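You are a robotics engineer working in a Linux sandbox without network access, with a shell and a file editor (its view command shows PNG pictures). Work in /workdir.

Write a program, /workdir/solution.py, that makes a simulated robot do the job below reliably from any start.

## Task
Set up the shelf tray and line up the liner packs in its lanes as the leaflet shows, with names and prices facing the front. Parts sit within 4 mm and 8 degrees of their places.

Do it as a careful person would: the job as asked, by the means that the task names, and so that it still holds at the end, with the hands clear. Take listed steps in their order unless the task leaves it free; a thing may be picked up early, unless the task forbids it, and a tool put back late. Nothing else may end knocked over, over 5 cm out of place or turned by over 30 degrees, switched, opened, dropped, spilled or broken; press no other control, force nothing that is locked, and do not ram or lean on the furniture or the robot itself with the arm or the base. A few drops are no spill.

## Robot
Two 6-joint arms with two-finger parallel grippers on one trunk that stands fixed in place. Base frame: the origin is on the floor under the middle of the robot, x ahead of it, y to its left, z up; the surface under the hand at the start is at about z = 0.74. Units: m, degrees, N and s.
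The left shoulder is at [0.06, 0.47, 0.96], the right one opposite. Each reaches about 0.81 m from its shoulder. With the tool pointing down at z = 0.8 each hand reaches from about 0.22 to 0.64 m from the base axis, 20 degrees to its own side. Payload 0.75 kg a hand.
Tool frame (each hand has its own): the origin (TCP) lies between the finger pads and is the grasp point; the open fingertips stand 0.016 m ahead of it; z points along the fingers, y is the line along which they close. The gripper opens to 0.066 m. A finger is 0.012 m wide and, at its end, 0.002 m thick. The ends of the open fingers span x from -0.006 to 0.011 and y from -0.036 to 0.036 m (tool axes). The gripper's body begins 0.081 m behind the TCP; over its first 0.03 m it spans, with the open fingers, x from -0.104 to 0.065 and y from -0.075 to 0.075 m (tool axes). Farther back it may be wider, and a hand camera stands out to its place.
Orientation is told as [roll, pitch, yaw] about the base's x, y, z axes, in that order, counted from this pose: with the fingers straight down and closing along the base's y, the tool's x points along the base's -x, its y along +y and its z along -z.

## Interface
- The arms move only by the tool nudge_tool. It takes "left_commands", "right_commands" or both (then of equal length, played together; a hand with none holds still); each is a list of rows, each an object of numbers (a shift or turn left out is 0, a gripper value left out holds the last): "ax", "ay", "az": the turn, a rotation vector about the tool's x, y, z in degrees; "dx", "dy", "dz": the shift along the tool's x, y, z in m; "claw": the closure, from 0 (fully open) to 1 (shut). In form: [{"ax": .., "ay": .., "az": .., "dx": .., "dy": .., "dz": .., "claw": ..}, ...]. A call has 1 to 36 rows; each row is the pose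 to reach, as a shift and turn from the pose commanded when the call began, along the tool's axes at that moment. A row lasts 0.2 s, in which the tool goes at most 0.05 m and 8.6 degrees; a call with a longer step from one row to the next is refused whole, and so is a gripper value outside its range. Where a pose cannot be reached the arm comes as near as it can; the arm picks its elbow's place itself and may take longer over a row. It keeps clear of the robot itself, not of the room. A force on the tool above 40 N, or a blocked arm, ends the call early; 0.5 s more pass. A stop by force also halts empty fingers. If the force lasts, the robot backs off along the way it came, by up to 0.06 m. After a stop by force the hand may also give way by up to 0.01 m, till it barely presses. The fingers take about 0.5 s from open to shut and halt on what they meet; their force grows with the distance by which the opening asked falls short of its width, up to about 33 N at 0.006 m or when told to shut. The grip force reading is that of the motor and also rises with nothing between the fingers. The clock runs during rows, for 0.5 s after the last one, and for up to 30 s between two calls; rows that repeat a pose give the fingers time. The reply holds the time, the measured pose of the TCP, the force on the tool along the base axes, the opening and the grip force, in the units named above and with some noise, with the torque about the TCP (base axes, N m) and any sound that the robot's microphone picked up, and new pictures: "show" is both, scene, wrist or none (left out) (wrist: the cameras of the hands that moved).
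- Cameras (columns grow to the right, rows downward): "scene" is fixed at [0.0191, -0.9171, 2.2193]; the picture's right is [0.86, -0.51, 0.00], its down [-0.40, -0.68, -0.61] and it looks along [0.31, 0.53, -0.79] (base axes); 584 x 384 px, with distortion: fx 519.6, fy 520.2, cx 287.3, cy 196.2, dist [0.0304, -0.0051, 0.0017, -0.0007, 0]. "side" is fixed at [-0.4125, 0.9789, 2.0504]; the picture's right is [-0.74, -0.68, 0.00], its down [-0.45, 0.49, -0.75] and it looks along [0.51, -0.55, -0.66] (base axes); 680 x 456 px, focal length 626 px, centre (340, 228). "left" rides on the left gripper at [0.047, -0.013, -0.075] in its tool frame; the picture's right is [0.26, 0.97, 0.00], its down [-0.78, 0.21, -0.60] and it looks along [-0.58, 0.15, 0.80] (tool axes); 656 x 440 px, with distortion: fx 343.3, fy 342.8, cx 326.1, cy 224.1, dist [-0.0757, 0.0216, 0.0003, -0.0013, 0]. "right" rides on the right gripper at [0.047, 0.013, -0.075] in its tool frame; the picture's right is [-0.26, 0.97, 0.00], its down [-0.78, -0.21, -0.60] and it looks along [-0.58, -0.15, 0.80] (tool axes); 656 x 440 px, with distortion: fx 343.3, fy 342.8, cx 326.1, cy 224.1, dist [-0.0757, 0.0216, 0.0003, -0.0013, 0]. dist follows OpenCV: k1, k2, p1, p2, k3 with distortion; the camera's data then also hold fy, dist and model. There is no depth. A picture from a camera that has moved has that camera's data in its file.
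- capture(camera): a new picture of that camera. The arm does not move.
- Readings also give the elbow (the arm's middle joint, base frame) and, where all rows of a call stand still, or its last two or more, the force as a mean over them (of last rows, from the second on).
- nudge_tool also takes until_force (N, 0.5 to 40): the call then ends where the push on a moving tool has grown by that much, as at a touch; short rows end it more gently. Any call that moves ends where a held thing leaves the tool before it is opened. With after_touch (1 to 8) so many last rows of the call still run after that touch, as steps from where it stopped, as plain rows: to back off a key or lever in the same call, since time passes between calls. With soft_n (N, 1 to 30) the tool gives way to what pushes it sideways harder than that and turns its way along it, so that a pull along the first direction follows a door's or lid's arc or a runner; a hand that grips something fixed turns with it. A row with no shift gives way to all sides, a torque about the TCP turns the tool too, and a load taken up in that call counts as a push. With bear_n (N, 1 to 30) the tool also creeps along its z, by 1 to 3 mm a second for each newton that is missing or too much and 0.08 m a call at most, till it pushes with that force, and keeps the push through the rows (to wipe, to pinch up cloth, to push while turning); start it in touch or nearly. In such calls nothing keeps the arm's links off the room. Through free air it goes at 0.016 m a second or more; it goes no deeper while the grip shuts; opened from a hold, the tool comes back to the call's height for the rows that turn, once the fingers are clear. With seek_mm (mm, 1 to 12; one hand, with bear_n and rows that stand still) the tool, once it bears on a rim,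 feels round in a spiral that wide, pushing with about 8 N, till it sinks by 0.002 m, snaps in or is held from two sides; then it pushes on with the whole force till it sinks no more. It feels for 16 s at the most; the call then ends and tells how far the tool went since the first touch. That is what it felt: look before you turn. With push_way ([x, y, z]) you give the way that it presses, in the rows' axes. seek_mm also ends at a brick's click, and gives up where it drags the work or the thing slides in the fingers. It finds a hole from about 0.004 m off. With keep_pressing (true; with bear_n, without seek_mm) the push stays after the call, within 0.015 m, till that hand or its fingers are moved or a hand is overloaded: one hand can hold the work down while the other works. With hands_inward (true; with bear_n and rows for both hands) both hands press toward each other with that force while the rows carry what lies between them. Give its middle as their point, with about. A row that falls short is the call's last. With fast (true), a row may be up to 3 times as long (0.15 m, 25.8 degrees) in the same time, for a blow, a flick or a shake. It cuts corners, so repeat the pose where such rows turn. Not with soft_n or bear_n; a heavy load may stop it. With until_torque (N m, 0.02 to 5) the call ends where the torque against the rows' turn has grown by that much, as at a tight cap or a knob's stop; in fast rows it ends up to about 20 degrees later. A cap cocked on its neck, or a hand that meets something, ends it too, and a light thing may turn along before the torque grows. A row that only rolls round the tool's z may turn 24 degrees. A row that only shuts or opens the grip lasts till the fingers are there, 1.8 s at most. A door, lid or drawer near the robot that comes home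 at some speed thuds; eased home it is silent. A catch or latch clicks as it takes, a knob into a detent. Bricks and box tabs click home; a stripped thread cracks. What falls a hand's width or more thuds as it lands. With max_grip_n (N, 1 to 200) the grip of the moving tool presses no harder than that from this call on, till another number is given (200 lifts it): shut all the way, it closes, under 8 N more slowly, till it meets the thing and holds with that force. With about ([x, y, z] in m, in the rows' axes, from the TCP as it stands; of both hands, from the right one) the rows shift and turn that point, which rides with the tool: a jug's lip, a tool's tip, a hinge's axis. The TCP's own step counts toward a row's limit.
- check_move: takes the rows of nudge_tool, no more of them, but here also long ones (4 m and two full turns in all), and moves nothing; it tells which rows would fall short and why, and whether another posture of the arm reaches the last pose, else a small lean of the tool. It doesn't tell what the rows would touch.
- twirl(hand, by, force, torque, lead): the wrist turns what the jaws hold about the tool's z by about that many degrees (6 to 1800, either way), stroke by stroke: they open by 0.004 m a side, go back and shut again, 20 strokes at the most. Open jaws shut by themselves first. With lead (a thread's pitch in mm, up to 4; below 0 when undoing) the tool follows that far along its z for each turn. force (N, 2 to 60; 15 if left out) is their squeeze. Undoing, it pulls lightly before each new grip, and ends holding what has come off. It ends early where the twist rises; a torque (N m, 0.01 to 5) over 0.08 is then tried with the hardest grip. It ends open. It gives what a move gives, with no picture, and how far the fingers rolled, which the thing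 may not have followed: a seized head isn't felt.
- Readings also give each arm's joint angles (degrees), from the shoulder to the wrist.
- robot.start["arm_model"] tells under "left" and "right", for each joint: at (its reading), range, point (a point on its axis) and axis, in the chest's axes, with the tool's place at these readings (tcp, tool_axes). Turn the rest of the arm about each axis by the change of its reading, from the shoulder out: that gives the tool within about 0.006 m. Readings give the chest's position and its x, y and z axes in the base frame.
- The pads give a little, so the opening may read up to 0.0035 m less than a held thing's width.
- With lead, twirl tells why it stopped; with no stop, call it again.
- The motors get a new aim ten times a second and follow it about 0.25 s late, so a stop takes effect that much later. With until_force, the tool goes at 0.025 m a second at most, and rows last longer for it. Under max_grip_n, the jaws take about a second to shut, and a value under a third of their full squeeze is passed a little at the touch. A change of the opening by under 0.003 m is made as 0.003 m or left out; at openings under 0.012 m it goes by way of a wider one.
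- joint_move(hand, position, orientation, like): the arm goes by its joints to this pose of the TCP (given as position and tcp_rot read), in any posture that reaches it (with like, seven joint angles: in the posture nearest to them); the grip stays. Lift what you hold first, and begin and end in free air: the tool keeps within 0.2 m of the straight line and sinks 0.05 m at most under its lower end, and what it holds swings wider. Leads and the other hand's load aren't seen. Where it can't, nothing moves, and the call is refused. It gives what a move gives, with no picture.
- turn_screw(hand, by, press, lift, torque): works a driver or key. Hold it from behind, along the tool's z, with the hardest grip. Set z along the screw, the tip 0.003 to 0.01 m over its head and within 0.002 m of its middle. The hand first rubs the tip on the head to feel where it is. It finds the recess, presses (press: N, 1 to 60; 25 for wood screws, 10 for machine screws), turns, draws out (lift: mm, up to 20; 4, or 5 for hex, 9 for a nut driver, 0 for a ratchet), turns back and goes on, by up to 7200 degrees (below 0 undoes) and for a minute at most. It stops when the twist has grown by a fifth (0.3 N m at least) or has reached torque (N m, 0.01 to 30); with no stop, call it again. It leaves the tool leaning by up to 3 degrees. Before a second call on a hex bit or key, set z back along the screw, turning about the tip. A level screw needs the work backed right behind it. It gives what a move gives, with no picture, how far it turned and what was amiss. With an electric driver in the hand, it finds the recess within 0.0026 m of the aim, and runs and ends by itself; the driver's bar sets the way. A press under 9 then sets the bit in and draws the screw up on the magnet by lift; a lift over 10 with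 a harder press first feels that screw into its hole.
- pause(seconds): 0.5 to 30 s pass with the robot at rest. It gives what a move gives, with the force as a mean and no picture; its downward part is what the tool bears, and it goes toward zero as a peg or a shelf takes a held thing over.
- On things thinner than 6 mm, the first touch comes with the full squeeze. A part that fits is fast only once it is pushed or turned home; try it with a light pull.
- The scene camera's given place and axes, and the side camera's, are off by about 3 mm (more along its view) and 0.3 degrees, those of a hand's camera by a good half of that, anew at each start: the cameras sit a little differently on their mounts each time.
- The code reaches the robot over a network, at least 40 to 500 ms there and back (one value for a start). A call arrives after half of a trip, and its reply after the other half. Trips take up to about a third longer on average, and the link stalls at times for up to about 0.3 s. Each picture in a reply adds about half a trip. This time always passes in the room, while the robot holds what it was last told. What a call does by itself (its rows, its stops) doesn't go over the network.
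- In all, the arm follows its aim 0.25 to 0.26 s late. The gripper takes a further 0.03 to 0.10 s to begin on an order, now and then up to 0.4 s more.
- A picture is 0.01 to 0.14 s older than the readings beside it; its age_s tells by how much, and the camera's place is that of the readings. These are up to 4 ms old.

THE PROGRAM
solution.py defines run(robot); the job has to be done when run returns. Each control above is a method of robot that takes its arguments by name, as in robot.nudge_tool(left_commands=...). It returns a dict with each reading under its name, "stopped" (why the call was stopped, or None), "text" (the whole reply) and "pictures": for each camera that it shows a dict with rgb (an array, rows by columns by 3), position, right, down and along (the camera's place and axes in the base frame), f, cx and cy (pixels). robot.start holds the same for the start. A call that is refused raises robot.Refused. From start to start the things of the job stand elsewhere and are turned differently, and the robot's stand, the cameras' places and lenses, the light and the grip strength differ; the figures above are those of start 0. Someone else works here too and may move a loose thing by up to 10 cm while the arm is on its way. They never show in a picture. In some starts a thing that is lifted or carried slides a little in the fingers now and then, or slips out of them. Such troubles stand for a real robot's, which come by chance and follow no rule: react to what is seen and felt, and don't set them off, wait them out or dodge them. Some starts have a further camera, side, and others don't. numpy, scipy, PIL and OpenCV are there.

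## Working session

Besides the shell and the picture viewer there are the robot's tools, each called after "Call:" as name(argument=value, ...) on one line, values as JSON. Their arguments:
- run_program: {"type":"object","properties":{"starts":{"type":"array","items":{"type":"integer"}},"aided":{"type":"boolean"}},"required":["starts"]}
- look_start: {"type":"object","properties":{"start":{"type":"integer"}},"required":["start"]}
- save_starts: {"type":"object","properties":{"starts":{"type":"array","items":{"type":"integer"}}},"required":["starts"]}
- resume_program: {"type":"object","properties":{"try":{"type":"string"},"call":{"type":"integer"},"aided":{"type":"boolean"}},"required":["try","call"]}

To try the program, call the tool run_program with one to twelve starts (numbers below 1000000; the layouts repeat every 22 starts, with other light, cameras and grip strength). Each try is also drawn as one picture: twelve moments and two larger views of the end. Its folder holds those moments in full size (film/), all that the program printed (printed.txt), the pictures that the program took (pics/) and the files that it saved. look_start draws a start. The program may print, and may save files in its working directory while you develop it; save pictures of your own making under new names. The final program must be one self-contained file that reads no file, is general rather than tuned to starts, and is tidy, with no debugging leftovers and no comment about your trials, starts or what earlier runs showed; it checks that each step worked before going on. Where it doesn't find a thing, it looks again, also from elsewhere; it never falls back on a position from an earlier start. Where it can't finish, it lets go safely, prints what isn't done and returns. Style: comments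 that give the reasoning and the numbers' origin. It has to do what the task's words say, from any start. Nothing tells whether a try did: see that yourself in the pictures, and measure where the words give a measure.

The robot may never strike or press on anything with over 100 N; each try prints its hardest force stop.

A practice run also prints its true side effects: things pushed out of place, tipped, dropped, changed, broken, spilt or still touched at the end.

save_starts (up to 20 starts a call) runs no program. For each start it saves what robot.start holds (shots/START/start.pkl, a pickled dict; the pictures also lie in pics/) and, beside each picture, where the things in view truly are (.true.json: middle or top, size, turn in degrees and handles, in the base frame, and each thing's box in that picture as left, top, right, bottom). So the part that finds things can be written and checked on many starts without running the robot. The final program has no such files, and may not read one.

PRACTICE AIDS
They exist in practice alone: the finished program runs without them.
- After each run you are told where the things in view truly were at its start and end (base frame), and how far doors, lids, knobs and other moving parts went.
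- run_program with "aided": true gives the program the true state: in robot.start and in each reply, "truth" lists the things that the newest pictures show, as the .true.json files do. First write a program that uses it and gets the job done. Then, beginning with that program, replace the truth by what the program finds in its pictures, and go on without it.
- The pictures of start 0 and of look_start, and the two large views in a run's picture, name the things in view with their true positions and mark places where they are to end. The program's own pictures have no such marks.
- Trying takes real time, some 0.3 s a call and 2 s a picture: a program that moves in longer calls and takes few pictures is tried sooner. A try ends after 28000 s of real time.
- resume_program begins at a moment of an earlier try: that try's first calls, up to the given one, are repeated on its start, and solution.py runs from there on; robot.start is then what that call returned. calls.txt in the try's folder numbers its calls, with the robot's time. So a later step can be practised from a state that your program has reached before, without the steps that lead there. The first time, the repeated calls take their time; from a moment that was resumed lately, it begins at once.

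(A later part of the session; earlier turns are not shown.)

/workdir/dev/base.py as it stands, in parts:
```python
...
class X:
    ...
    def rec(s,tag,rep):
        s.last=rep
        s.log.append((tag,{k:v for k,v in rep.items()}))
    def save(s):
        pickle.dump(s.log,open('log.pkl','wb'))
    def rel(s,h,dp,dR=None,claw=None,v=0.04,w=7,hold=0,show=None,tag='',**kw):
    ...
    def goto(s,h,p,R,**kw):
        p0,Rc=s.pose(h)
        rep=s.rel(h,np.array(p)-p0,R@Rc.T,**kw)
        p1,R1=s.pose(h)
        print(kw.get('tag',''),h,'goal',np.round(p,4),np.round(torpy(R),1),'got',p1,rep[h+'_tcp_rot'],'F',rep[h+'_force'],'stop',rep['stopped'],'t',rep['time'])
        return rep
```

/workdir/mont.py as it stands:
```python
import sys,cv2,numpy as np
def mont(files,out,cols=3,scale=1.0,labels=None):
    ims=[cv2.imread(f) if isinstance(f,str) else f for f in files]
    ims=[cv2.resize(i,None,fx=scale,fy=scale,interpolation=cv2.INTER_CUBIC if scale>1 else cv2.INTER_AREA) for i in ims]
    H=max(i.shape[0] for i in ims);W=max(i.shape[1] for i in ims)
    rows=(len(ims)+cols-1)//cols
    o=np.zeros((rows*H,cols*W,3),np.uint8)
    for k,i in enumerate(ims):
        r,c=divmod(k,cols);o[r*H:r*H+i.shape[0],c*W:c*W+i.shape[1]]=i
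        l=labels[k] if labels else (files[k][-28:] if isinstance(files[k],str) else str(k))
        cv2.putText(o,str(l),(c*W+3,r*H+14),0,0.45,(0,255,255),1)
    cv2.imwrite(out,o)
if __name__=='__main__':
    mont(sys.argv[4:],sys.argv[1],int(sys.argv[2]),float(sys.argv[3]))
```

View /workdir/v/m.png

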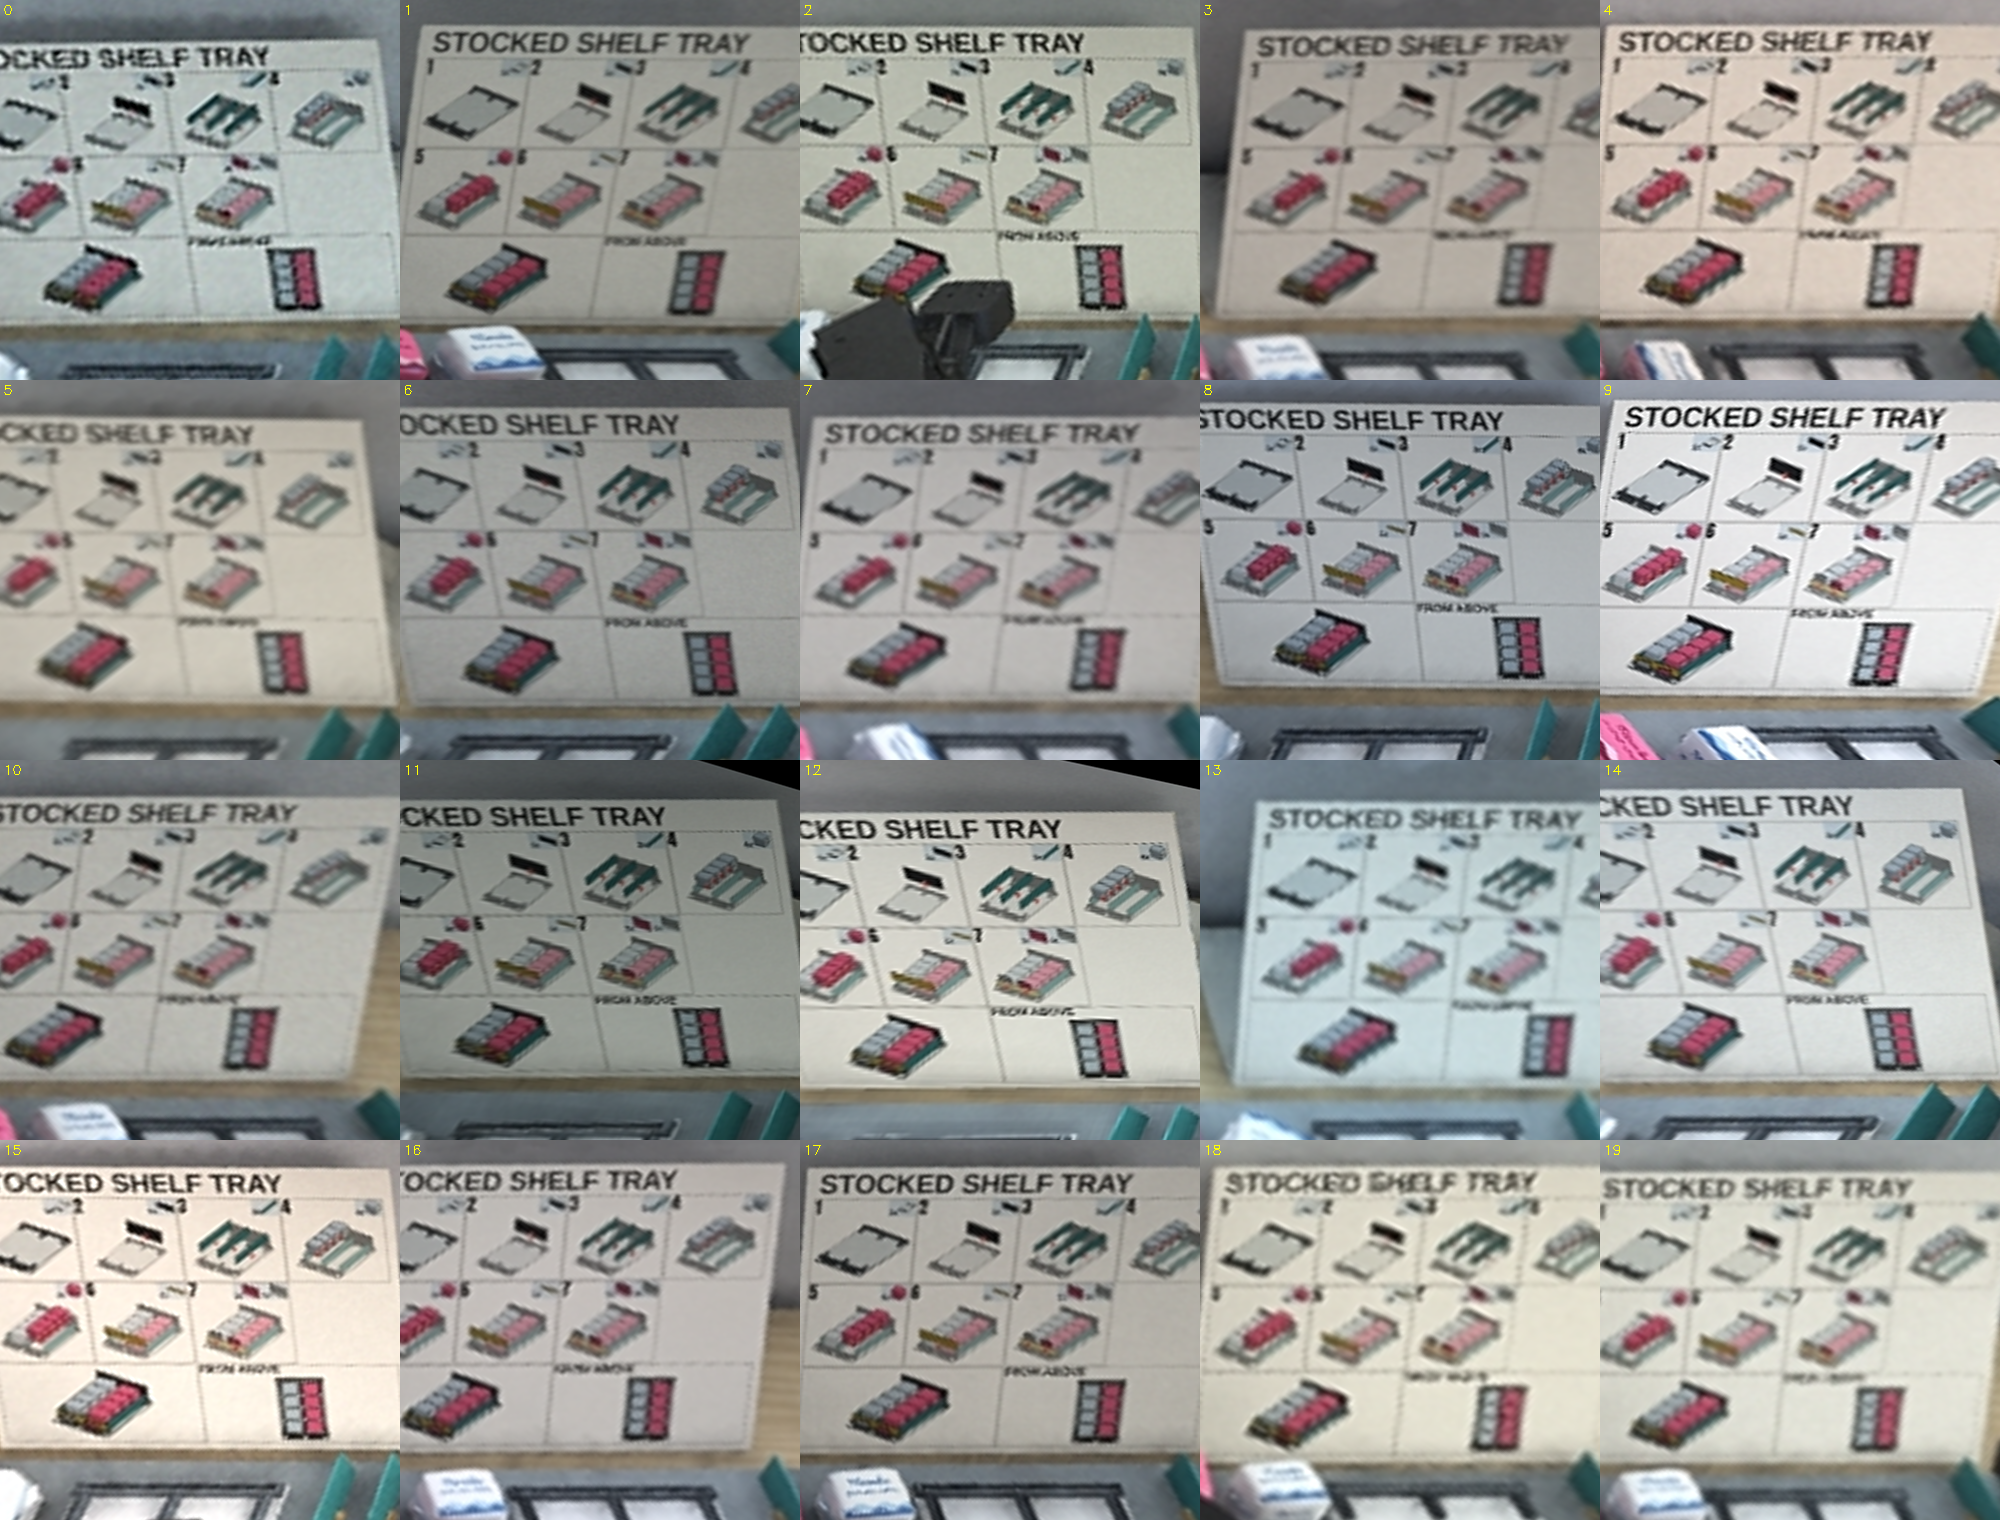

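View /workdir/v/m2.png

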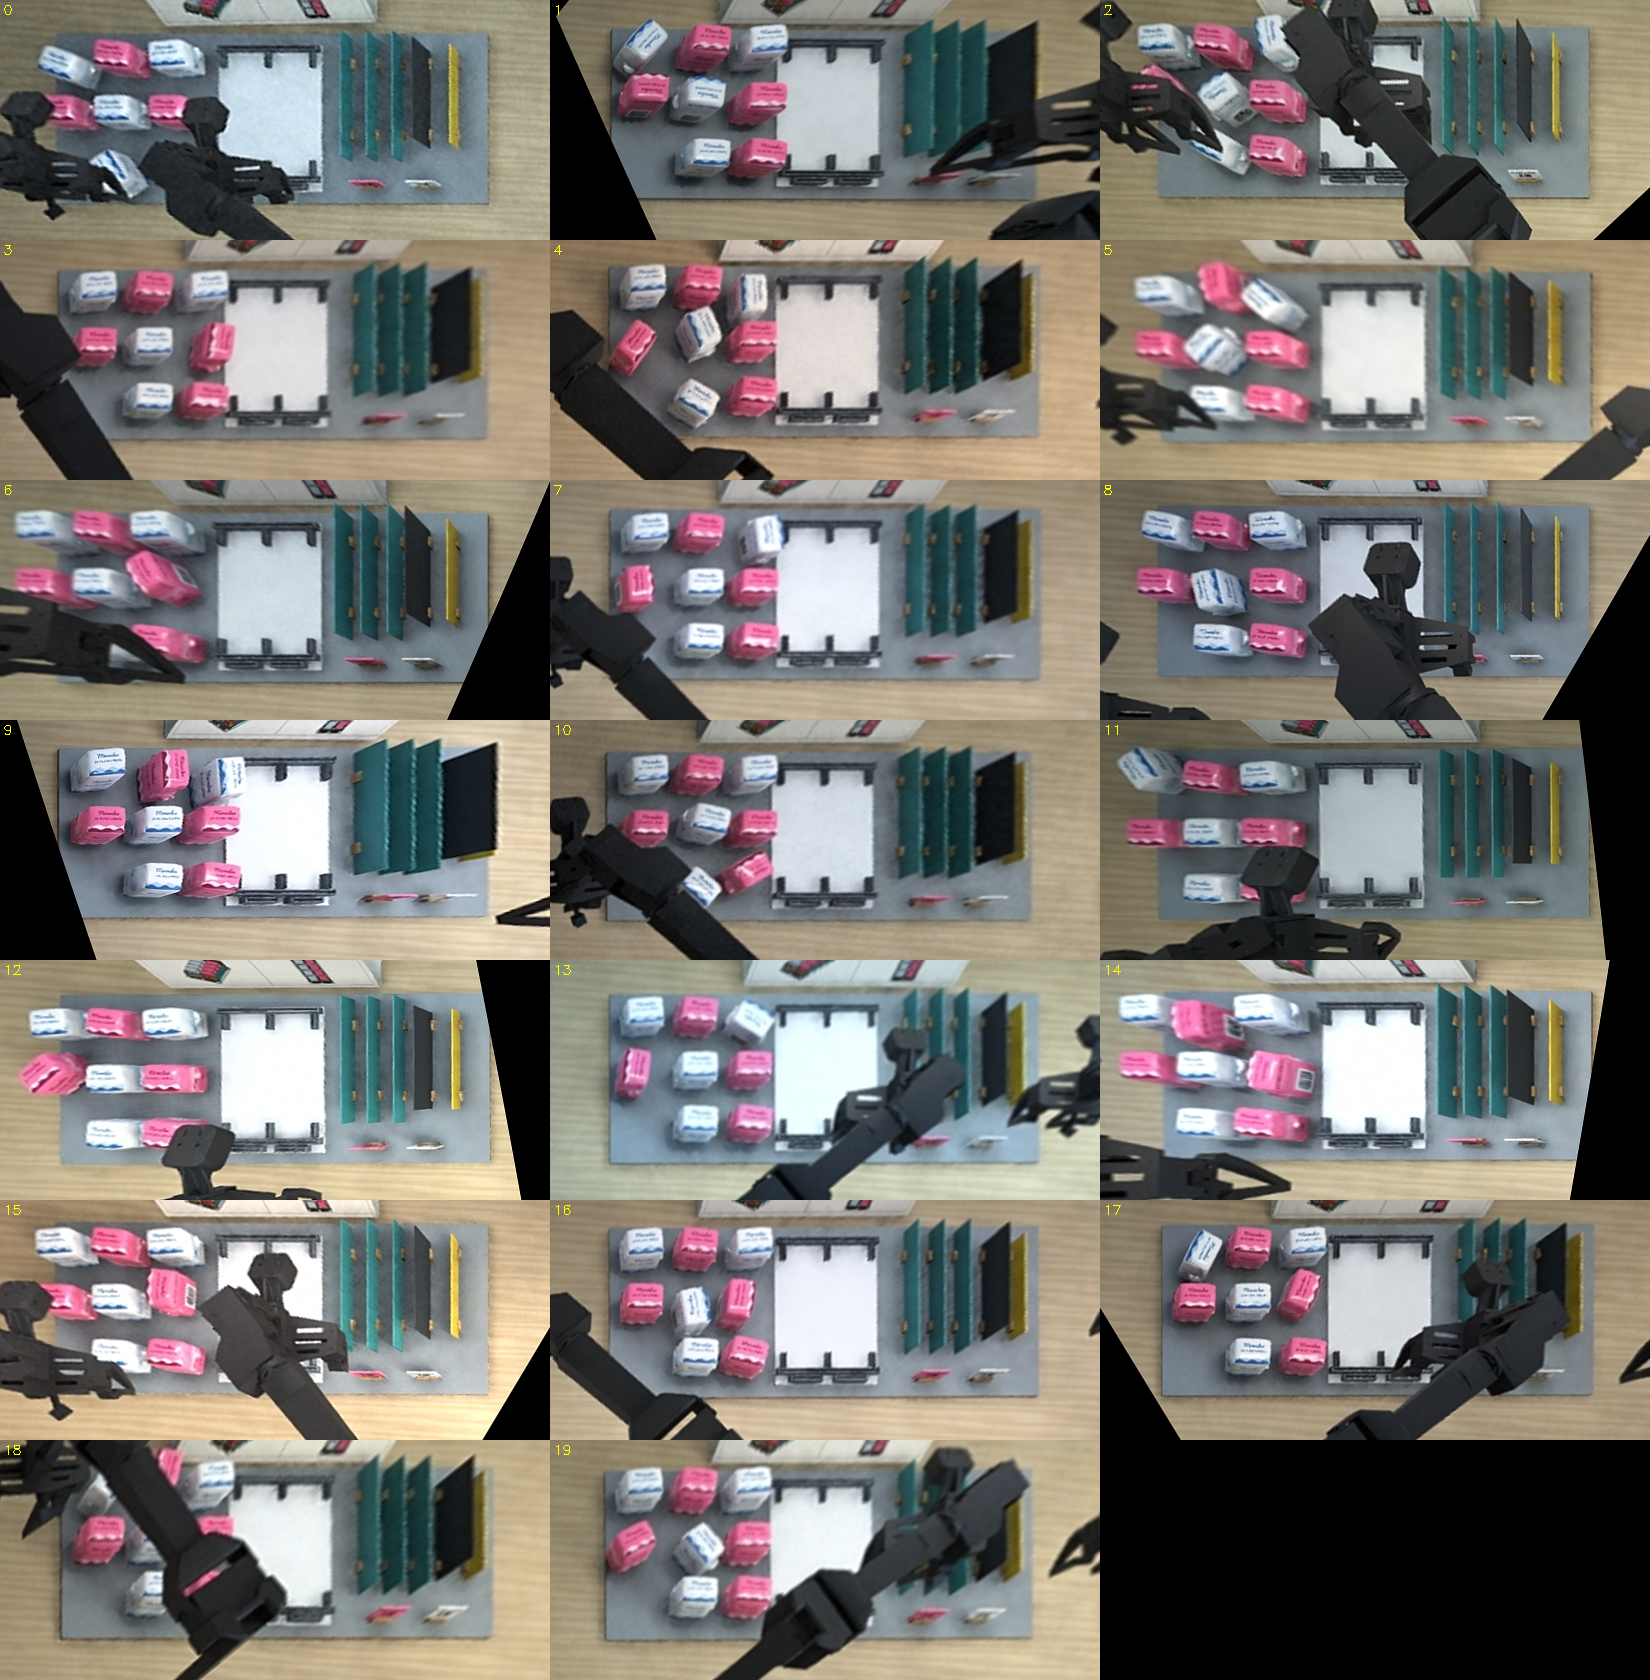

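```bash
cd /workdir; cat > dev/kin.py <<'E'
import numpy as np
from scipy.spatial.transform import Rotation as Rot
R0=np.diag([-1.,1.,-1.])
def rpy(r,p,y): return Rot.from_euler('xyz',[r,p,y],degrees=True).as_matrix()@R0
def torpy(R): return Rot.from_matrix(R@R0.T).as_euler('xyz',degrees=True)
def rx(a): a=np.radians(a);c,s=np.cos(a),np.sin(a);return np.array([[1,0,0],[0,c,-s],[0,s,c]])
def ry(a): a=np.radians(a);c,s=np.cos(a),np.sin(a);return np.array([[c,0,s],[0,1,0],[-s,0,c]])
def rz(a): a=np.radians(a);c,s=np.cos(a),np.sin(a);return np.array([[c,-s,0],[s,c,0],[0,0,1]])
SH={'left':np.array([0.06,0.47,0.96]),'right':np.array([0.06,-0.47,0.96])}
SG={'left':np.array([-1,1,1,-1,1,-1]),'right':np.ones(6)}
L1,A1,L2,L3=0.30594,11.31,0.3,0.1997
RF=ry(-90)@R0
def fk(h,q):
    q=np.array(q,float)
    if len(q)==7:q=np.delete(q,2)
    q=q*SG[h]
    a=np.radians(q[1]+A1)
    e=SH[h]+rz(q[0])@[L1*np.sin(a),0,L1*np.cos(a)]
    F=rz(q[0])@ry(q[1]+q[2]-90)
    w=e+F[:,0]*L2
    R=F@rx(q[3])@ry(q[4])@rx(q[5])@RF
    return w+R[:,2]*L3,R
def ik(h,p,R):
    w=np.array(p)-R[:,2]*L3-SH[h]
    q1=np.degrees(np.arctan2(w[1],w[0])); r=np.hypot(w[0],w[1]); d=np.hypot(r,w[2])
    if d>L1+L2: return None
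    b=np.degrees(np.arccos((d*d-L1*L1-L2*L2)/(2*L1*L2)))
    a=np.degrees(np.arctan2(r,w[2])-np.arccos((d*d+L1*L1-L2*L2)/(2*d*L1)))
    q2=a-A1;q3=b+A1
    M=(rz(q1)@ry(q2+q3-90)).T@R@RF.T
    q5=np.degrees(np.arccos(np.clip(M[0,0],-1,1)))
    q4=np.degrees(np.arctan2(M[1,0],-M[2,0])); q6=np.degrees(np.arctan2(M[0,1],M[0,2]))
    return np.array([q1,q2,q3,q4,q5,q6])*SG[h]
def tool(tilt_dir,tilt,yaw=0):
    """tool leaning so that the fingers point towards azimuth tilt_dir"""
    ax=rz(tilt_dir)@np.array([0,-1.,0])
    return Rot.from_rotvec(ax*tilt,degrees=True).as_matrix()@rpy(0,0,yaw)
E
cat > dev/t2.py <<'E'
import sys; sys.path.insert(0,'dev')
from kin import *
import pickle
np.set_printoptions(precision=3,suppress=True)
L=pickle.load(open('runs/002_start0/log.pkl','rb'))
for t,r in L[::2]:
  for h in('left','right'):
    p,R=fk(h,r[h+'_joint angles'])
    print(h,(p-r[h+'_position'])*1000,torpy(R)-r[h+'_tcp_rot'],ik(h,r[h+'_position'],rpy(*r[h+'_tcp_rot']))-np.delete(r[h+'_joint angles'],2))
print(ik('right',[0.56,-0.1,0.87],rpy(0,0,90)))
for p,R in [([0.6,-0.08,0.85],tool(36,50,36)),([0.58,-0.05,0.84],tool(20,45,20))]: print(ik('right',p,R))
for p,R in [([0.62,0.05,0.85],tool(-30,45,-30)),([0.62,0.0,0.84],tool(-36,50,-20))]: print(ik('left',p,R))
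E
python3 dev/t2.py
```

```text
left [ 0.075 -0.462  0.362] [-0.052  0.036 -0.098] [-0.003 -0.075  0.178 -0.059 -0.085  0.093]
right [0.844 0.111 0.342] [ 0.045 -0.1    0.071] [ 0.03  -0.084  0.151 -0.019  0.04   0.102]
left [-0.026 -0.754 -0.423] [ 0.006  0.03  -0.077] [-0.049 -0.566  1.028 -0.002 -0.477  0.105]
right [ 0.122 -0.108 -0.066] [0.021 0.019 0.065] [ 0.042 -0.028  0.015 -0.024 -0.002  0.108]
left [ 0.296  0.344 -0.286] [0.057 0.025 0.017] [ 0.037 -0.126  0.192  0.028 -0.118  0.038]
right [0.322 0.092 0.034] [0.021 0.019 0.065] [ 0.013 -0.072  0.078 -0.024 -0.021  0.079]
left [-0.043 -0.112 -0.028] [-0.03   0.056 -0.085] [ 0.017 -0.134  0.277 -0.093 -0.143  0.136]
right [0.442 0.349 0.233] [0.044 0.022 0.064] [-0.014 -0.1    0.144 -0.048 -0.056  0.052]
left [ 0.09  -0.194 -0.332] [-0.033  0.085  0.007] [ 0.025 -0.103  0.133 -0.09  -0.06   0.044]
right [0.497 0.315 0.553] [-0.032 -0.076  0.064] [-0.07  -0.054  0.161  0.049 -0.041 -0.009]
left [ 0.427 -0.359 -0.308] [ 0.014  0.019 -0.033] [ 0.008 -0.159  0.222 -0.003 -0.087  0.041]
right [ 0.244 -0.178 -0.066] [-0.056  0.122 -0.036] [ 0.027 -0.123  0.11   0.026 -0.118 -0.012]
left [ 0.571 -0.35   0.557] [-0.062 -0.013 -0.054] [ 0.013 -0.066  0.206 -0.055 -0.103  0.082]
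right [ 0.198 -0.212  0.254] [-0.032  0.024 -0.036] [ 0.031 -0.044  0.093  0.026 -0.08  -0.007]
left [ 0.083 -0.114 -0.43 ] [ 0.019  0.168 -0.057] [ 0.015 -0.147  0.128 -0.054 -0.143  0.086]
right [ 0.22   0.69  -0.052] [0.108 0.023 0.064] [-0.002 -0.075  0.127 -0.114  0.007  0.126]
left [ 0.198 -0.22  -0.203] [-0.021  0.076 -0.057] [ 0.008 -0.099  0.102 -0.054 -0.065  0.08 ]
right [0.473 0.297 0.217] [ 0.054 -0.049  0.075] [-0.001 -0.042  0.117 -0.042 -0.013  0.092]
left [ 0.312 -0.526 -0.076] [-0.062  0.085 -0.057] [-0.005 -0.128  0.168 -0.096 -0.094  0.079]
right [-0.246  0.384 -0.759] [0.063 0.03  0.086] [-0.041 -0.359  0.575 -0.008 -0.285  0.044]
None
[35.789 44.918 75.459  0.966  9.625 -1.088]
[ 43.822  49.17   66.412 -38.544  27.28   52.64 ]
[ 38.598  53.505  55.759 -13.604  26.708  18.301]
[41.065 60.774 45.835 -9.647 23.802 28.1  ]
```

```bash
cd /workdir; cat dev/kin.py > solution.py; grep -v '^R0\|^def rpy\|^def torpy' dev/base.py >> solution.py; cat >> solution.py <<'E'
def run(robot):
    x=X(robot)
    try:
        x.goto('right',[0.35,-0.4,1.05],rpy(0,0,0))
        x.goto('left',[0.45,0.1,0.95],rpy(0,0,0),show='wrist',tag='a')
        x.goto('left',[0.62,0.02,0.86],tool(-30,35,-20),show='wrist',tag='leaf')
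        x.goto('left',[0.66,0.04,0.84],tool(-35,45,-25),show='wrist',tag='leaf')
        x.goto('left',[0.62,0.12,0.80],tool(-10,25,0),show='wrist',tag='rear')
        x.goto('left',[0.60,0.07,0.80],tool(-25,30,-10),show='wrist',tag='rear')
        x.goto('left',[0.62,0.11,0.81],tool(-50,40,-90),show='wrist',tag='rear side')
        x.goto('left',[0.50,0.08,0.87],tool(-50,10,-90),show='wrist',tag='side')
        x.goto('left',[0.44,0.10,0.79],tool(-90,10,-90),show='wrist',tag='front side')
        x.goto('left',[0.43,0.135,0.785],tool(-90,10,-90),show='wrist',tag='front side')
        x.goto('left',[0.44,0.12,0.84],rpy(0,0,0),show='wrist',tag='up')
        x.goto('left',[0.40,0.10,0.785],tool(0,20,0),show='wrist',tag='front')
        x.goto('left',[0.40,0.06,0.785],tool(0,20,0),show='wrist',tag='front')
        x.goto('left',[0.42,0.06,0.86],tool(180,15,0),show='wrist',tag='top')
        x.goto('left',[0.44,0.08,0.85],rpy(0,0,0),show='wrist',tag='steps')
        for ax in range(3):
            for sg in (1,1,1,1,1,1,-1,-1,-1,-1,-1,-1):
                d=np.zeros(3);d[ax]=sg*0.002
                r=x.rel('left',d,show='wrist' if ax==1 else None,tag='step')
                print(d,r['left_position'],r['left_tcp_rot'],r['left_force'],r['time'])
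        r=robot.pause(seconds=3);x.rec('pause',r);print(r['left_position'],r['left_tcp_rot'],r['left_force'],r['time'])
        x.goto('left',[0.45,0.14,0.81],rpy(0,0,0),claw=0.4,show='wrist',tag='pre')
        x.goto('left',[0.452,0.14,0.775],rpy(0,0,0),show='wrist',tag='down')
        r=x.rel('left',[0,0,0],claw=1.0,hold=3,show='wrist');print(r['text'])
        r=x.rel('left',[-0.06,0,0],v=0.005,show='both');print(r['text'])
        r=x.rel('left',[0,0,0],claw=.4,hold=3,show='wrist');print(r['text'])
        r=x.rel('left',[0,0,0.08],show='wrist')
        r=x.rel('left',[0,0,0],claw=1.0,hold=3,show='wrist');print(r['text'])
    finally:
        x.save()
E
```

```text
(no output)
```

Call:
run_program(starts=[0], aided=true)

```text
start 0: the program ran to its end; ended at 91 s after 59 calls; force stops 0; side effects: none; picture: runs/003_start0/film.png
truly, at the start (base frame, m): lane divider middle [0.588, -0.11, 0.769], turned -90.0 degrees; lane divider middle [0.588, -0.16, 0.769], turned -90.0 degrees; lane divider middle [0.588, -0.21, 0.769], turned -90.0 degrees; tall back plate middle [0.588, -0.263, 0.783], turned 0.0 degrees; low front fence middle [0.588, -0.32, 0.767], turned 0.0 degrees; plain liner pack middle [0.641, 0.423, 0.778], turned -109.0 degrees; plain liner pack middle [0.658, 0.215, 0.778], turned -86.0 degrees; plain liner pack middle [0.553, 0.32, 0.778], turned -90.0 degrees; plain liner pack middle [0.434, 0.328, 0.778], turned 33.0 degrees; price ticket middle [0.418, -0.26, 0.766], turned -90.0 degrees; rose liner pack middle [0.658, 0.32, 0.778], turned -96.0 degrees; rose liner pack middle [0.553, 0.425, 0.778], turned -92.0 degrees; rose liner pack middle [0.553, 0.215, 0.778], turned -91.0 degrees; rose liner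 pack middle [0.448, 0.215, 0.778], turned -96.0 degrees; price ticket middle [0.418, -0.15, 0.766], turned -90.0 degrees; shelf tray middle [0.55, 0.05, 0.757], turned -90.0 degrees
truly, at the end (base frame, m): lane divider middle [0.588, -0.11, 0.769], turned -90.0 degrees; lane divider middle [0.588, -0.16, 0.769], turned -90.0 degrees; lane divider middle [0.588, -0.21, 0.769], turned -90.0 degrees; tall back plate middle [0.588, -0.263, 0.783], turned 0.0 degrees; low front fence middle [0.588, -0.32, 0.767], turned 0.0 degrees; plain liner pack middle [0.641, 0.423, 0.778], turned -109.0 degrees; plain liner pack middle [0.658, 0.215, 0.778], turned -86.0 degrees; plain liner pack middle [0.553, 0.32, 0.778], turned -90.0 degrees; plain liner pack middle [0.434, 0.328, 0.778], turned 33.0 degrees; price ticket middle [0.418, -0.26, 0.766], turned -90.0 degrees; rose liner pack middle [0.658, 0.32, 0.778], turned -96.0 degrees; rose liner pack middle [0.553, 0.425, 0.778], turned -92.0 degrees; rose liner pack middle [0.553, 0.215, 0.778], turned -91.0 degrees; rose liner pack middle [0.448, 0.215, 0.778], turned -96.0 degrees; price ticket middle [0.418, -0.15, 0.766], turned -90.0 degrees; shelf tray middle [0.55, 0.05, 0.757], turned -90.0 degrees
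 tool's z of: [210.0, -130.0]
chest position: [0.0, 0.0001, 0.9602]
chest axes: [[1.0, 0.0, 0.0], [0.0, 1.0, 0.0], [0.0, 0.0, 1.0]]
time: 84.6
left_position: [0.3958, 0.1429, 0.7776]
left_tcp_rot: [0.1, -0.4, -0.3]
left_force: [15.0, -13.6, -6.3]
left_torque: [0.29, 0.31, -0.03]
left_finger_gap: 0.0
left_grasp_force: 25.6
left_joint angles: [44.4, 37.7, 0.0, 90.0, -0.4, 52.1, 44.3]
left_elbow: [0.225, 0.3089, 1.161]
right_position: [0.3484, -0.4008, 1.0484]
right_tcp_rot: [0.5, 0.2, 0.0]
right_force: [1.8, 0.4, 0.1]
right_torque: [0.0, 0.01, -0.05]
right_finger_gap: 0.0661
right_grasp_force: 0.1
right_joint angles: [13.1, -11.7, 0.0, 105.1, 0.6, 86.7, 13.1]
right_elbow: [0.058, -0.471, 1.2661]
left joints allow a turn about the tool's z of: [220.0, -130.0]
chest position: [0.0, 0.0001, 0.9602]
chest axes: [[1.0, 0.0, 0.0], [0.0, 1.0, 0.0], [0.0, 0.0, 1.0]]
time: 86.8
left_position: [0.3946, 0.143, 0.7777]
left_tcp_rot: [0.2, -0.5, -0.3]
left_force: [14.1, -12.1, -6.1]
left_mean force: [14.09, -13.46, -6.34]
left_torque: [0.2, 0.3, 0.03]
left_finger_gap: 0.0399
left_grasp_force: 0.1
left_joint angles: [44.5, 37.6, 0.0, 90.2, -0.5, 52.0, 44.5]
left_elbow: [0.224, 0.3091, 1.161]
right_position: [0.3484, -0.4008, 1.0484]
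right_tcp_rot: [0.5, 0.2, 0.0]
right_force: [1.7, -0.1, -0.1]
right_mean force: [1.35, 0.41, -0.02]
right_torque: [0.01, 0.04, -0.03]
right_finger_gap: 0.0661
right_grasp_force: 0.0
right_joint angles: [13.1, -11.7, 0.0, 105.1, 0.6, 86.7, 13.1]
right_elbow: [0.058, -0.471, 1.2661]
left joints allow a turn about the tool's z of: [220.0, -130.0]
chest position: [0.0, 0.0001, 0.9602]
chest axes: [[1.0, 0.0, 0.0], [0.0, 1.0, 0.0], [0.0, 0.0, 1.0]]
time: 90.4
left_position: [0.3924, 0.1447, 0.8547]
left_tcp_rot: [0.3, -0.3, -0.2]
left_force: [1.3, -1.2, -7.6]
left_mean force: [1.13, -1.67, -7.58]
left_torque: [-0.01, -0.11, -0.01]
left_finger_gap: 0.0
left_grasp_force: 26.0
left_joint angles: [44.5, 29.3, 0.0, 88.1, -0.4, 62.6, 44.4]
left_elbow: [0.202, 0.331, 1.193]
right_position: [0.3484, -0.4008, 1.0485]
right_tcp_rot: [0.6, 0.2, 0.0]
right_force: [1.5, 0.1, -0.5]
right_mean force: [1.1, 0.46, -0.01]
right_torque: [-0.01, -0.03, -0.02]
right_finger_gap: 0.0661
right_grasp_force: 0.1
right_joint angles: [13.1, -11.7, 0.0, 105.1, 0.6, 86.7, 13.1]
right_elbow: [0.058, -0.471, 1.2661]
left joints allow a turn about the tool's z of: [220.0, -130.0]
chest position: [0.0, 0.0001, 0.9602]
chest axes: [[1.0, 0.0, 0.0], [0.0, 1.0, 0.0], [0.0, 0.0, 1.0]]
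```

```bash
cd /workdir; R=$(ls -d runs/* | tail -1); echo $R; grep -v '^right_\|^chest\|elbow\|joints allow' $R/printed.txt | cut -c1-200
```

```text
runs/003_start0
 right goal [ 0.35 -0.4   1.05] [0. 0. 0.] got [ 0.3503 -0.3986  1.0456] [0.2, 1.0, 0.1] F [13.5, 3.7, 5.5] stop None t 2.1
a left goal [0.45 0.1  0.95] [0. 0. 0.] got [0.4465 0.101  0.9519] [0.2, 0.1, -0.2] F [-19.5, 19.0, -6.5] stop None t 3.8
leaf left goal [0.62 0.02 0.86] [ -6.9 -34.4 -17.9] got [0.6035 0.0262 0.8673] [-7.0, -30.3, -15.6] F [-8.0, 6.2, 3.4] stop None t 6.1
leaf left goal [0.66 0.04 0.84] [ -9.9 -44.1 -21. ] got [0.6585 0.0411 0.8257] [-9.5, -43.2, -21.4] F [-7.8, 5.2, -1.5] stop None t 7.8
rear left goal [0.62 0.12 0.8 ] [ -4.6 -24.6   1. ] got [0.6199 0.1198 0.7898] [-4.8, -24.6, 0.8] F [19.8, -14.3, -8.4] stop None t 10.1
rear left goal [0.6  0.07 0.8 ] [ -8.5 -28.9  -7.8] got [0.6011 0.0733 0.7998] [-8.1, -28.6, -7.2] F [28.1, -21.9, -6.3] stop None t 11.6
rear side left goal [0.62 0.11 0.81] [ 28.3 -29.5 -97.6] got [0.62   0.1068 0.8118] [28.8, -29.8, -98.3] F [11.4, -7.0, -7.2] stop None t 15.1
side left goal [0.5  0.08 0.87] [  6.5  -7.6 -90.4] got [0.5012 0.0831 0.8702] [6.4, -7.5, -90.7] F [-5.8, 5.2, -6.3] stop None t 17.2
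front side left goal [0.44 0.1  0.79] [  0. -10. -90.] got [0.4433 0.0979 0.792 ] [0.4, -9.5, -89.9] F [18.4, -15.5, -6.7] stop None t 18.9
front side left goal [0.43  0.135 0.785] [  0. -10. -90.] got [0.4281 0.133  0.7862] [-0.3, -10.4, -90.3] F [15.8, -13.2, -6.0] stop None t 20.4
up left goal [0.44 0.12 0.84] [0. 0. 0.] got [0.4413 0.1217 0.8556] [-1.2, -1.7, 0.3] F [-16.3, 15.8, -0.8] stop None t 24.1
front left goal [0.4   0.1   0.785] [  0. -20.   0.] got [0.402  0.0995 0.7851] [0.1, -19.6, 0.6] F [5.3, -7.4, 2.4] stop None t 25.7
front left goal [0.4   0.06  0.785] [  0. -20.   0.] got [0.3986 0.063  0.7858] [-0.1, -20.3, -0.7] F [-9.2, 15.1, 2.8] stop None t 26.9
top left goal [0.42 0.06 0.86] [ 0. 15.  0.] got [0.4193 0.0568 0.8583] [0.3, 14.6, 0.3] F [-23.6, 23.4, -1.6] stop None t 29.2
steps left goal [0.44 0.08 0.85] [0. 0. 0.] got [0.438  0.082  0.8311] [1.1, 2.1, 0.0] F [21.3, -21.1, -2.9] stop None t 31.0
[0.002 0.    0.   ] [0.4379, 0.0821, 0.8318] [1.0, 2.0, 0.0] [1.4, -1.9, -5.4] 32.2
[0.002 0.    0.   ] [0.4393, 0.0813, 0.8345] [0.8, 1.8, 0.0] [-9.1, 8.9, -6.5] 33.3
[0.002 0.    0.   ] [0.4423, 0.0812, 0.8376] [0.6, 1.6, 0.1] [-11.4, 11.1, -4.9] 34.4
[0.002 0.    0.   ] [0.4442, 0.0803, 0.8406] [0.3, 1.3, 0.0] [-14.5, 12.7, -3.3] 35.4
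[0.002 0.    0.   ] [0.4465, 0.0804, 0.8433] [0.1, 1.2, 0.0] [-15.5, 14.0, -3.3] 36.5
[0.002 0.    0.   ] [0.4497, 0.0797, 0.8486] [-0.2, 0.9, 0.0] [-18.9, 18.4, -1.8] 37.6
[-0.002  0.     0.   ] [0.4499, 0.0796, 0.8487] [-0.2, 0.8, 0.0] [4.1, -3.2, 2.8] 38.7
[-0.002  0.     0.   ] [0.4492, 0.0794, 0.8476] [-0.1, 0.9, 0.0] [12.1, -10.5, 4.2] 39.9
[-0.002  0.     0.   ] [0.4459, 0.0803, 0.8428] [0.2, 1.2, -0.1] [14.1, -14.1, 1.4] 41.1
[-0.002  0.     0.   ] [0.4437, 0.0805, 0.8401] [0.4, 1.4, -0.1] [15.4, -15.7, 0.4] 42.1
[-0.002  0.     0.   ] [0.4417, 0.0812, 0.8373] [0.6, 1.6, 0.0] [17.4, -17.6, -1.7] 43.2
[-0.002  0.     0.   ] [0.4391, 0.0824, 0.8338] [0.9, 1.9, 0.0] [20.5, -20.7, -2.7] 44.3
[0.    0.002 0.   ] [0.4381, 0.0835, 0.832] [1.1, 2.1, 0.0] [21.7, -20.3, -2.8] 45.4
[0.    0.002 0.   ] [0.4365, 0.085, 0.832] [1.0, 2.0, 0.0] [20.6, -21.2, -2.8] 46.6
[0.    0.002 0.   ] [0.437, 0.0865, 0.8325] [1.0, 2.0, 0.0] [20.4, -20.7, -2.8] 47.9
[0.    0.002 0.   ] [0.4365, 0.088, 0.8324] [1.0, 2.0, 0.0] [20.7, -21.2, -3.1] 49.2
[0.    0.002 0.   ] [0.4367, 0.0899, 0.8326] [1.0, 2.0, 0.0] [19.1, -20.3, -3.6] 50.5
[0.    0.002 0.   ] [0.4367, 0.0918, 0.8327] [1.0, 2.0, 0.0] [19.8, -20.7, -3.4] 51.8
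[ 0.    -0.002  0.   ] [0.4367, 0.0919, 0.8329] [1.0, 2.0, 0.0] [0.6, 0.0, -5.2] 53.0
[ 0.    -0.002  0.   ] [0.437, 0.0916, 0.8336] [0.9, 2.0, 0.0] [-2.8, 3.3, -6.3] 54.3
[ 0.    -0.002  0.   ] [0.4377, 0.0892, 0.837] [0.7, 1.7, 0.0] [-9.7, 9.3, -5.9] 55.5
[ 0.    -0.002  0.   ] [0.4385, 0.0871, 0.8396] [0.4, 1.4, 0.0] [-11.5, 10.8, -3.8] 56.9
[ 0.    -0.002  0.   ] [0.4386, 0.0841, 0.8427] [0.2, 1.2, 0.0] [-14.1, 13.3, -4.4] 58.1
[ 0.    -0.002  0.   ] [0.4392, 0.082, 0.8462] [0.0, 1.0, 0.0] [-15.9, 16.5, -1.8] 59.4
[0.    0.    0.002] [0.4394, 0.081, 0.8479] [0.0, 0.9, 0.0] [-10.0, 10.3, -1.3] 60.7
[0.    0.    0.002] [0.4392, 0.0813, 0.848] [0.0, 1.0, 0.0] [-8.7, 8.7, -1.8] 61.7
[0.    0.    0.002] [0.4389, 0.0814, 0.8489] [0.2, 1.2, 0.0] [-11.7, 11.6, -3.4] 62.8
[0.    0.    0.002] [0.4385, 0.0818, 0.8493] [0.3, 1.3, 0.0] [-12.6, 13.5, -4.2] 63.9
[0.    0.    0.002] [0.4381, 0.0823, 0.8498] [0.4, 1.4, -0.1] [-9.1, 10.5, -4.3] 65.0
[0.    0.    0.002] [0.4382, 0.0823, 0.851] [0.5, 1.5, -0.1] [-12.0, 11.8, -4.4] 66.0
[ 0.     0.    -0.002] [0.4383, 0.0821, 0.8513] [0.4, 1.4, -0.1] [-6.9, 6.7, -1.8] 67.1
[ 0.     0.    -0.002] [0.4385, 0.0819, 0.8517] [0.4, 1.4, -0.1] [-4.3, 4.4, -0.2] 68.2
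[ 0.     0.    -0.002] [0.4392, 0.0813, 0.8516] [0.2, 1.2, -0.1] [-2.3, 3.2, 0.7] 69.2
[ 0.     0.    -0.002] [0.44, 0.0801, 0.8515] [-0.1, 0.9, -0.1] [7.7, -6.9, 3.5] 70.3
[ 0.     0.    -0.002] [0.4405, 0.0796, 0.8512] [-0.2, 0.8, -0.1] [8.8, -7.6, 3.9] 71.3
[ 0.     0.    -0.002] [0.4407, 0.0793, 0.8508] [-0.3, 0.6, -0.1] [3.7, -4.0, 4.2] 72.4
[0.4406, 0.0795, 0.8498] [-0.3, 0.7, -0.1] [2.5, -1.4, 3.7] 76.4
pre left goal [0.45 0.14 0.81] [0. 0. 0.] got [0.445  0.1396 0.7953] [1.1, 1.3, 0.3] F [17.7, -16.4, -5.7] stop None t 77.7
down left goal [0.452 0.14  0.775] [0. 0. 0.] got [0.4564 0.1377 0.7929] [-1.0, -1.4, -0.2] F [7.0, -6.5, 3.7] stop None t 79.0
time: 81.0
left_position: [0.457, 0.1381, 0.7921]
left_tcp_rot: [-1.0, -1.6, -0.3]
left_force: [6.0, -6.0, 3.8]
left_mean force: [6.43, -6.19, 3.36]
left_torque: [0.22, 0.37, 0.06]
left_finger_gap: 0.0
left_grasp_force: 26.1
left_joint angles: [40.0, 43.2, 0.0, 75.9, -0.2, 59.0, 39.7]
time: 84.6
left_position: [0.3958, 0.1429, 0.7776]
left_tcp_rot: [0.1, -0.4, -0.3]
left_force: [15.0, -13.6, -6.3]
left_torque: [0.29, 0.31, -0.03]
left_finger_gap: 0.0
left_grasp_force: 25.6
left_joint angles: [44.4, 37.7, 0.0, 90.0, -0.4, 52.1, 44.3]
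time: 86.8
left_position: [0.3946, 0.143, 0.7777]
left_tcp_rot: [0.2, -0.5, -0.3]
left_force: [14.1, -12.1, -6.1]
left_mean force: [14.09, -13.46, -6.34]
left_torque: [0.2, 0.3, 0.03]
left_finger_gap: 0.0399
left_grasp_force: 0.1
left_joint angles: [44.5, 37.6, 0.0, 90.2, -0.5, 52.0, 44.5]
time: 90.4
left_position: [0.3924, 0.1447, 0.8547]
left_tcp_rot: [0.3, -0.3, -0.2]
left_force: [1.3, -1.2, -7.6]
left_mean force: [1.13, -1.67, -7.58]
left_torque: [-0.01, -0.11, -0.01]
left_finger_gap: 0.0
left_grasp_force: 26.0
left_joint angles: [44.5, 29.3, 0.0, 88.1, -0.4, 62.6, 44.4]
```

```bash
cd /workdir; P=runs/003_start0/pics; ls $P/*left.png | tr '\n' ' '; python3 mont.py v/m.png 3 1 $(ls $P/*left.png | sed -n '2,13p');  python3 mont.py v/m2.png 3 1 $(ls $P/*left.png | sed -n '14,15p') $(ls $P/*left.png | tail -7)
```

```text
runs/003_start0/pics/000_left.png runs/003_start0/pics/002_left.png runs/003_start0/pics/003_left.png runs/003_start0/pics/005_left.png runs/003_start0/pics/006_left.png runs/003_start0/pics/007_left.png runs/003_start0/pics/009_left.png runs/003_start0/pics/010_left.png runs/003_start0/pics/012_left.png runs/003_start0/pics/013_left.png runs/003_start0/pics/014_left.png runs/003_start0/pics/016_left.png runs/003_start0/pics/017_left.png runs/003_start0/pics/018_left.png runs/003_start0/pics/020_left.png runs/003_start0/pics/035_left.png runs/003_start0/pics/037_left.png runs/003_start0/pics/038_left.png runs/003_start0/pics/039_left.png runs/003_start0/pics/040_left.png runs/003_start0/pics/042_left.png runs/003_start0/pics/043_left.png runs/003_start0/pics/044_left.png runs/003_start0/pics/045_left.png runs/003_start0/pics/047_left.png runs/003_start0/pics/048_left.png runs/003_start0/pics/049_left.png runs/003_start0/pics/067_left.png runs/003_start0/pics/068_left.png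 runs/003_start0/pics/069_left.png runs/003_start0/pics/070_left.png runs/003_start0/pics/071_left.png runs/003_start0/pics/072_left.png runs/003_start0/pics/073_left.png 
```

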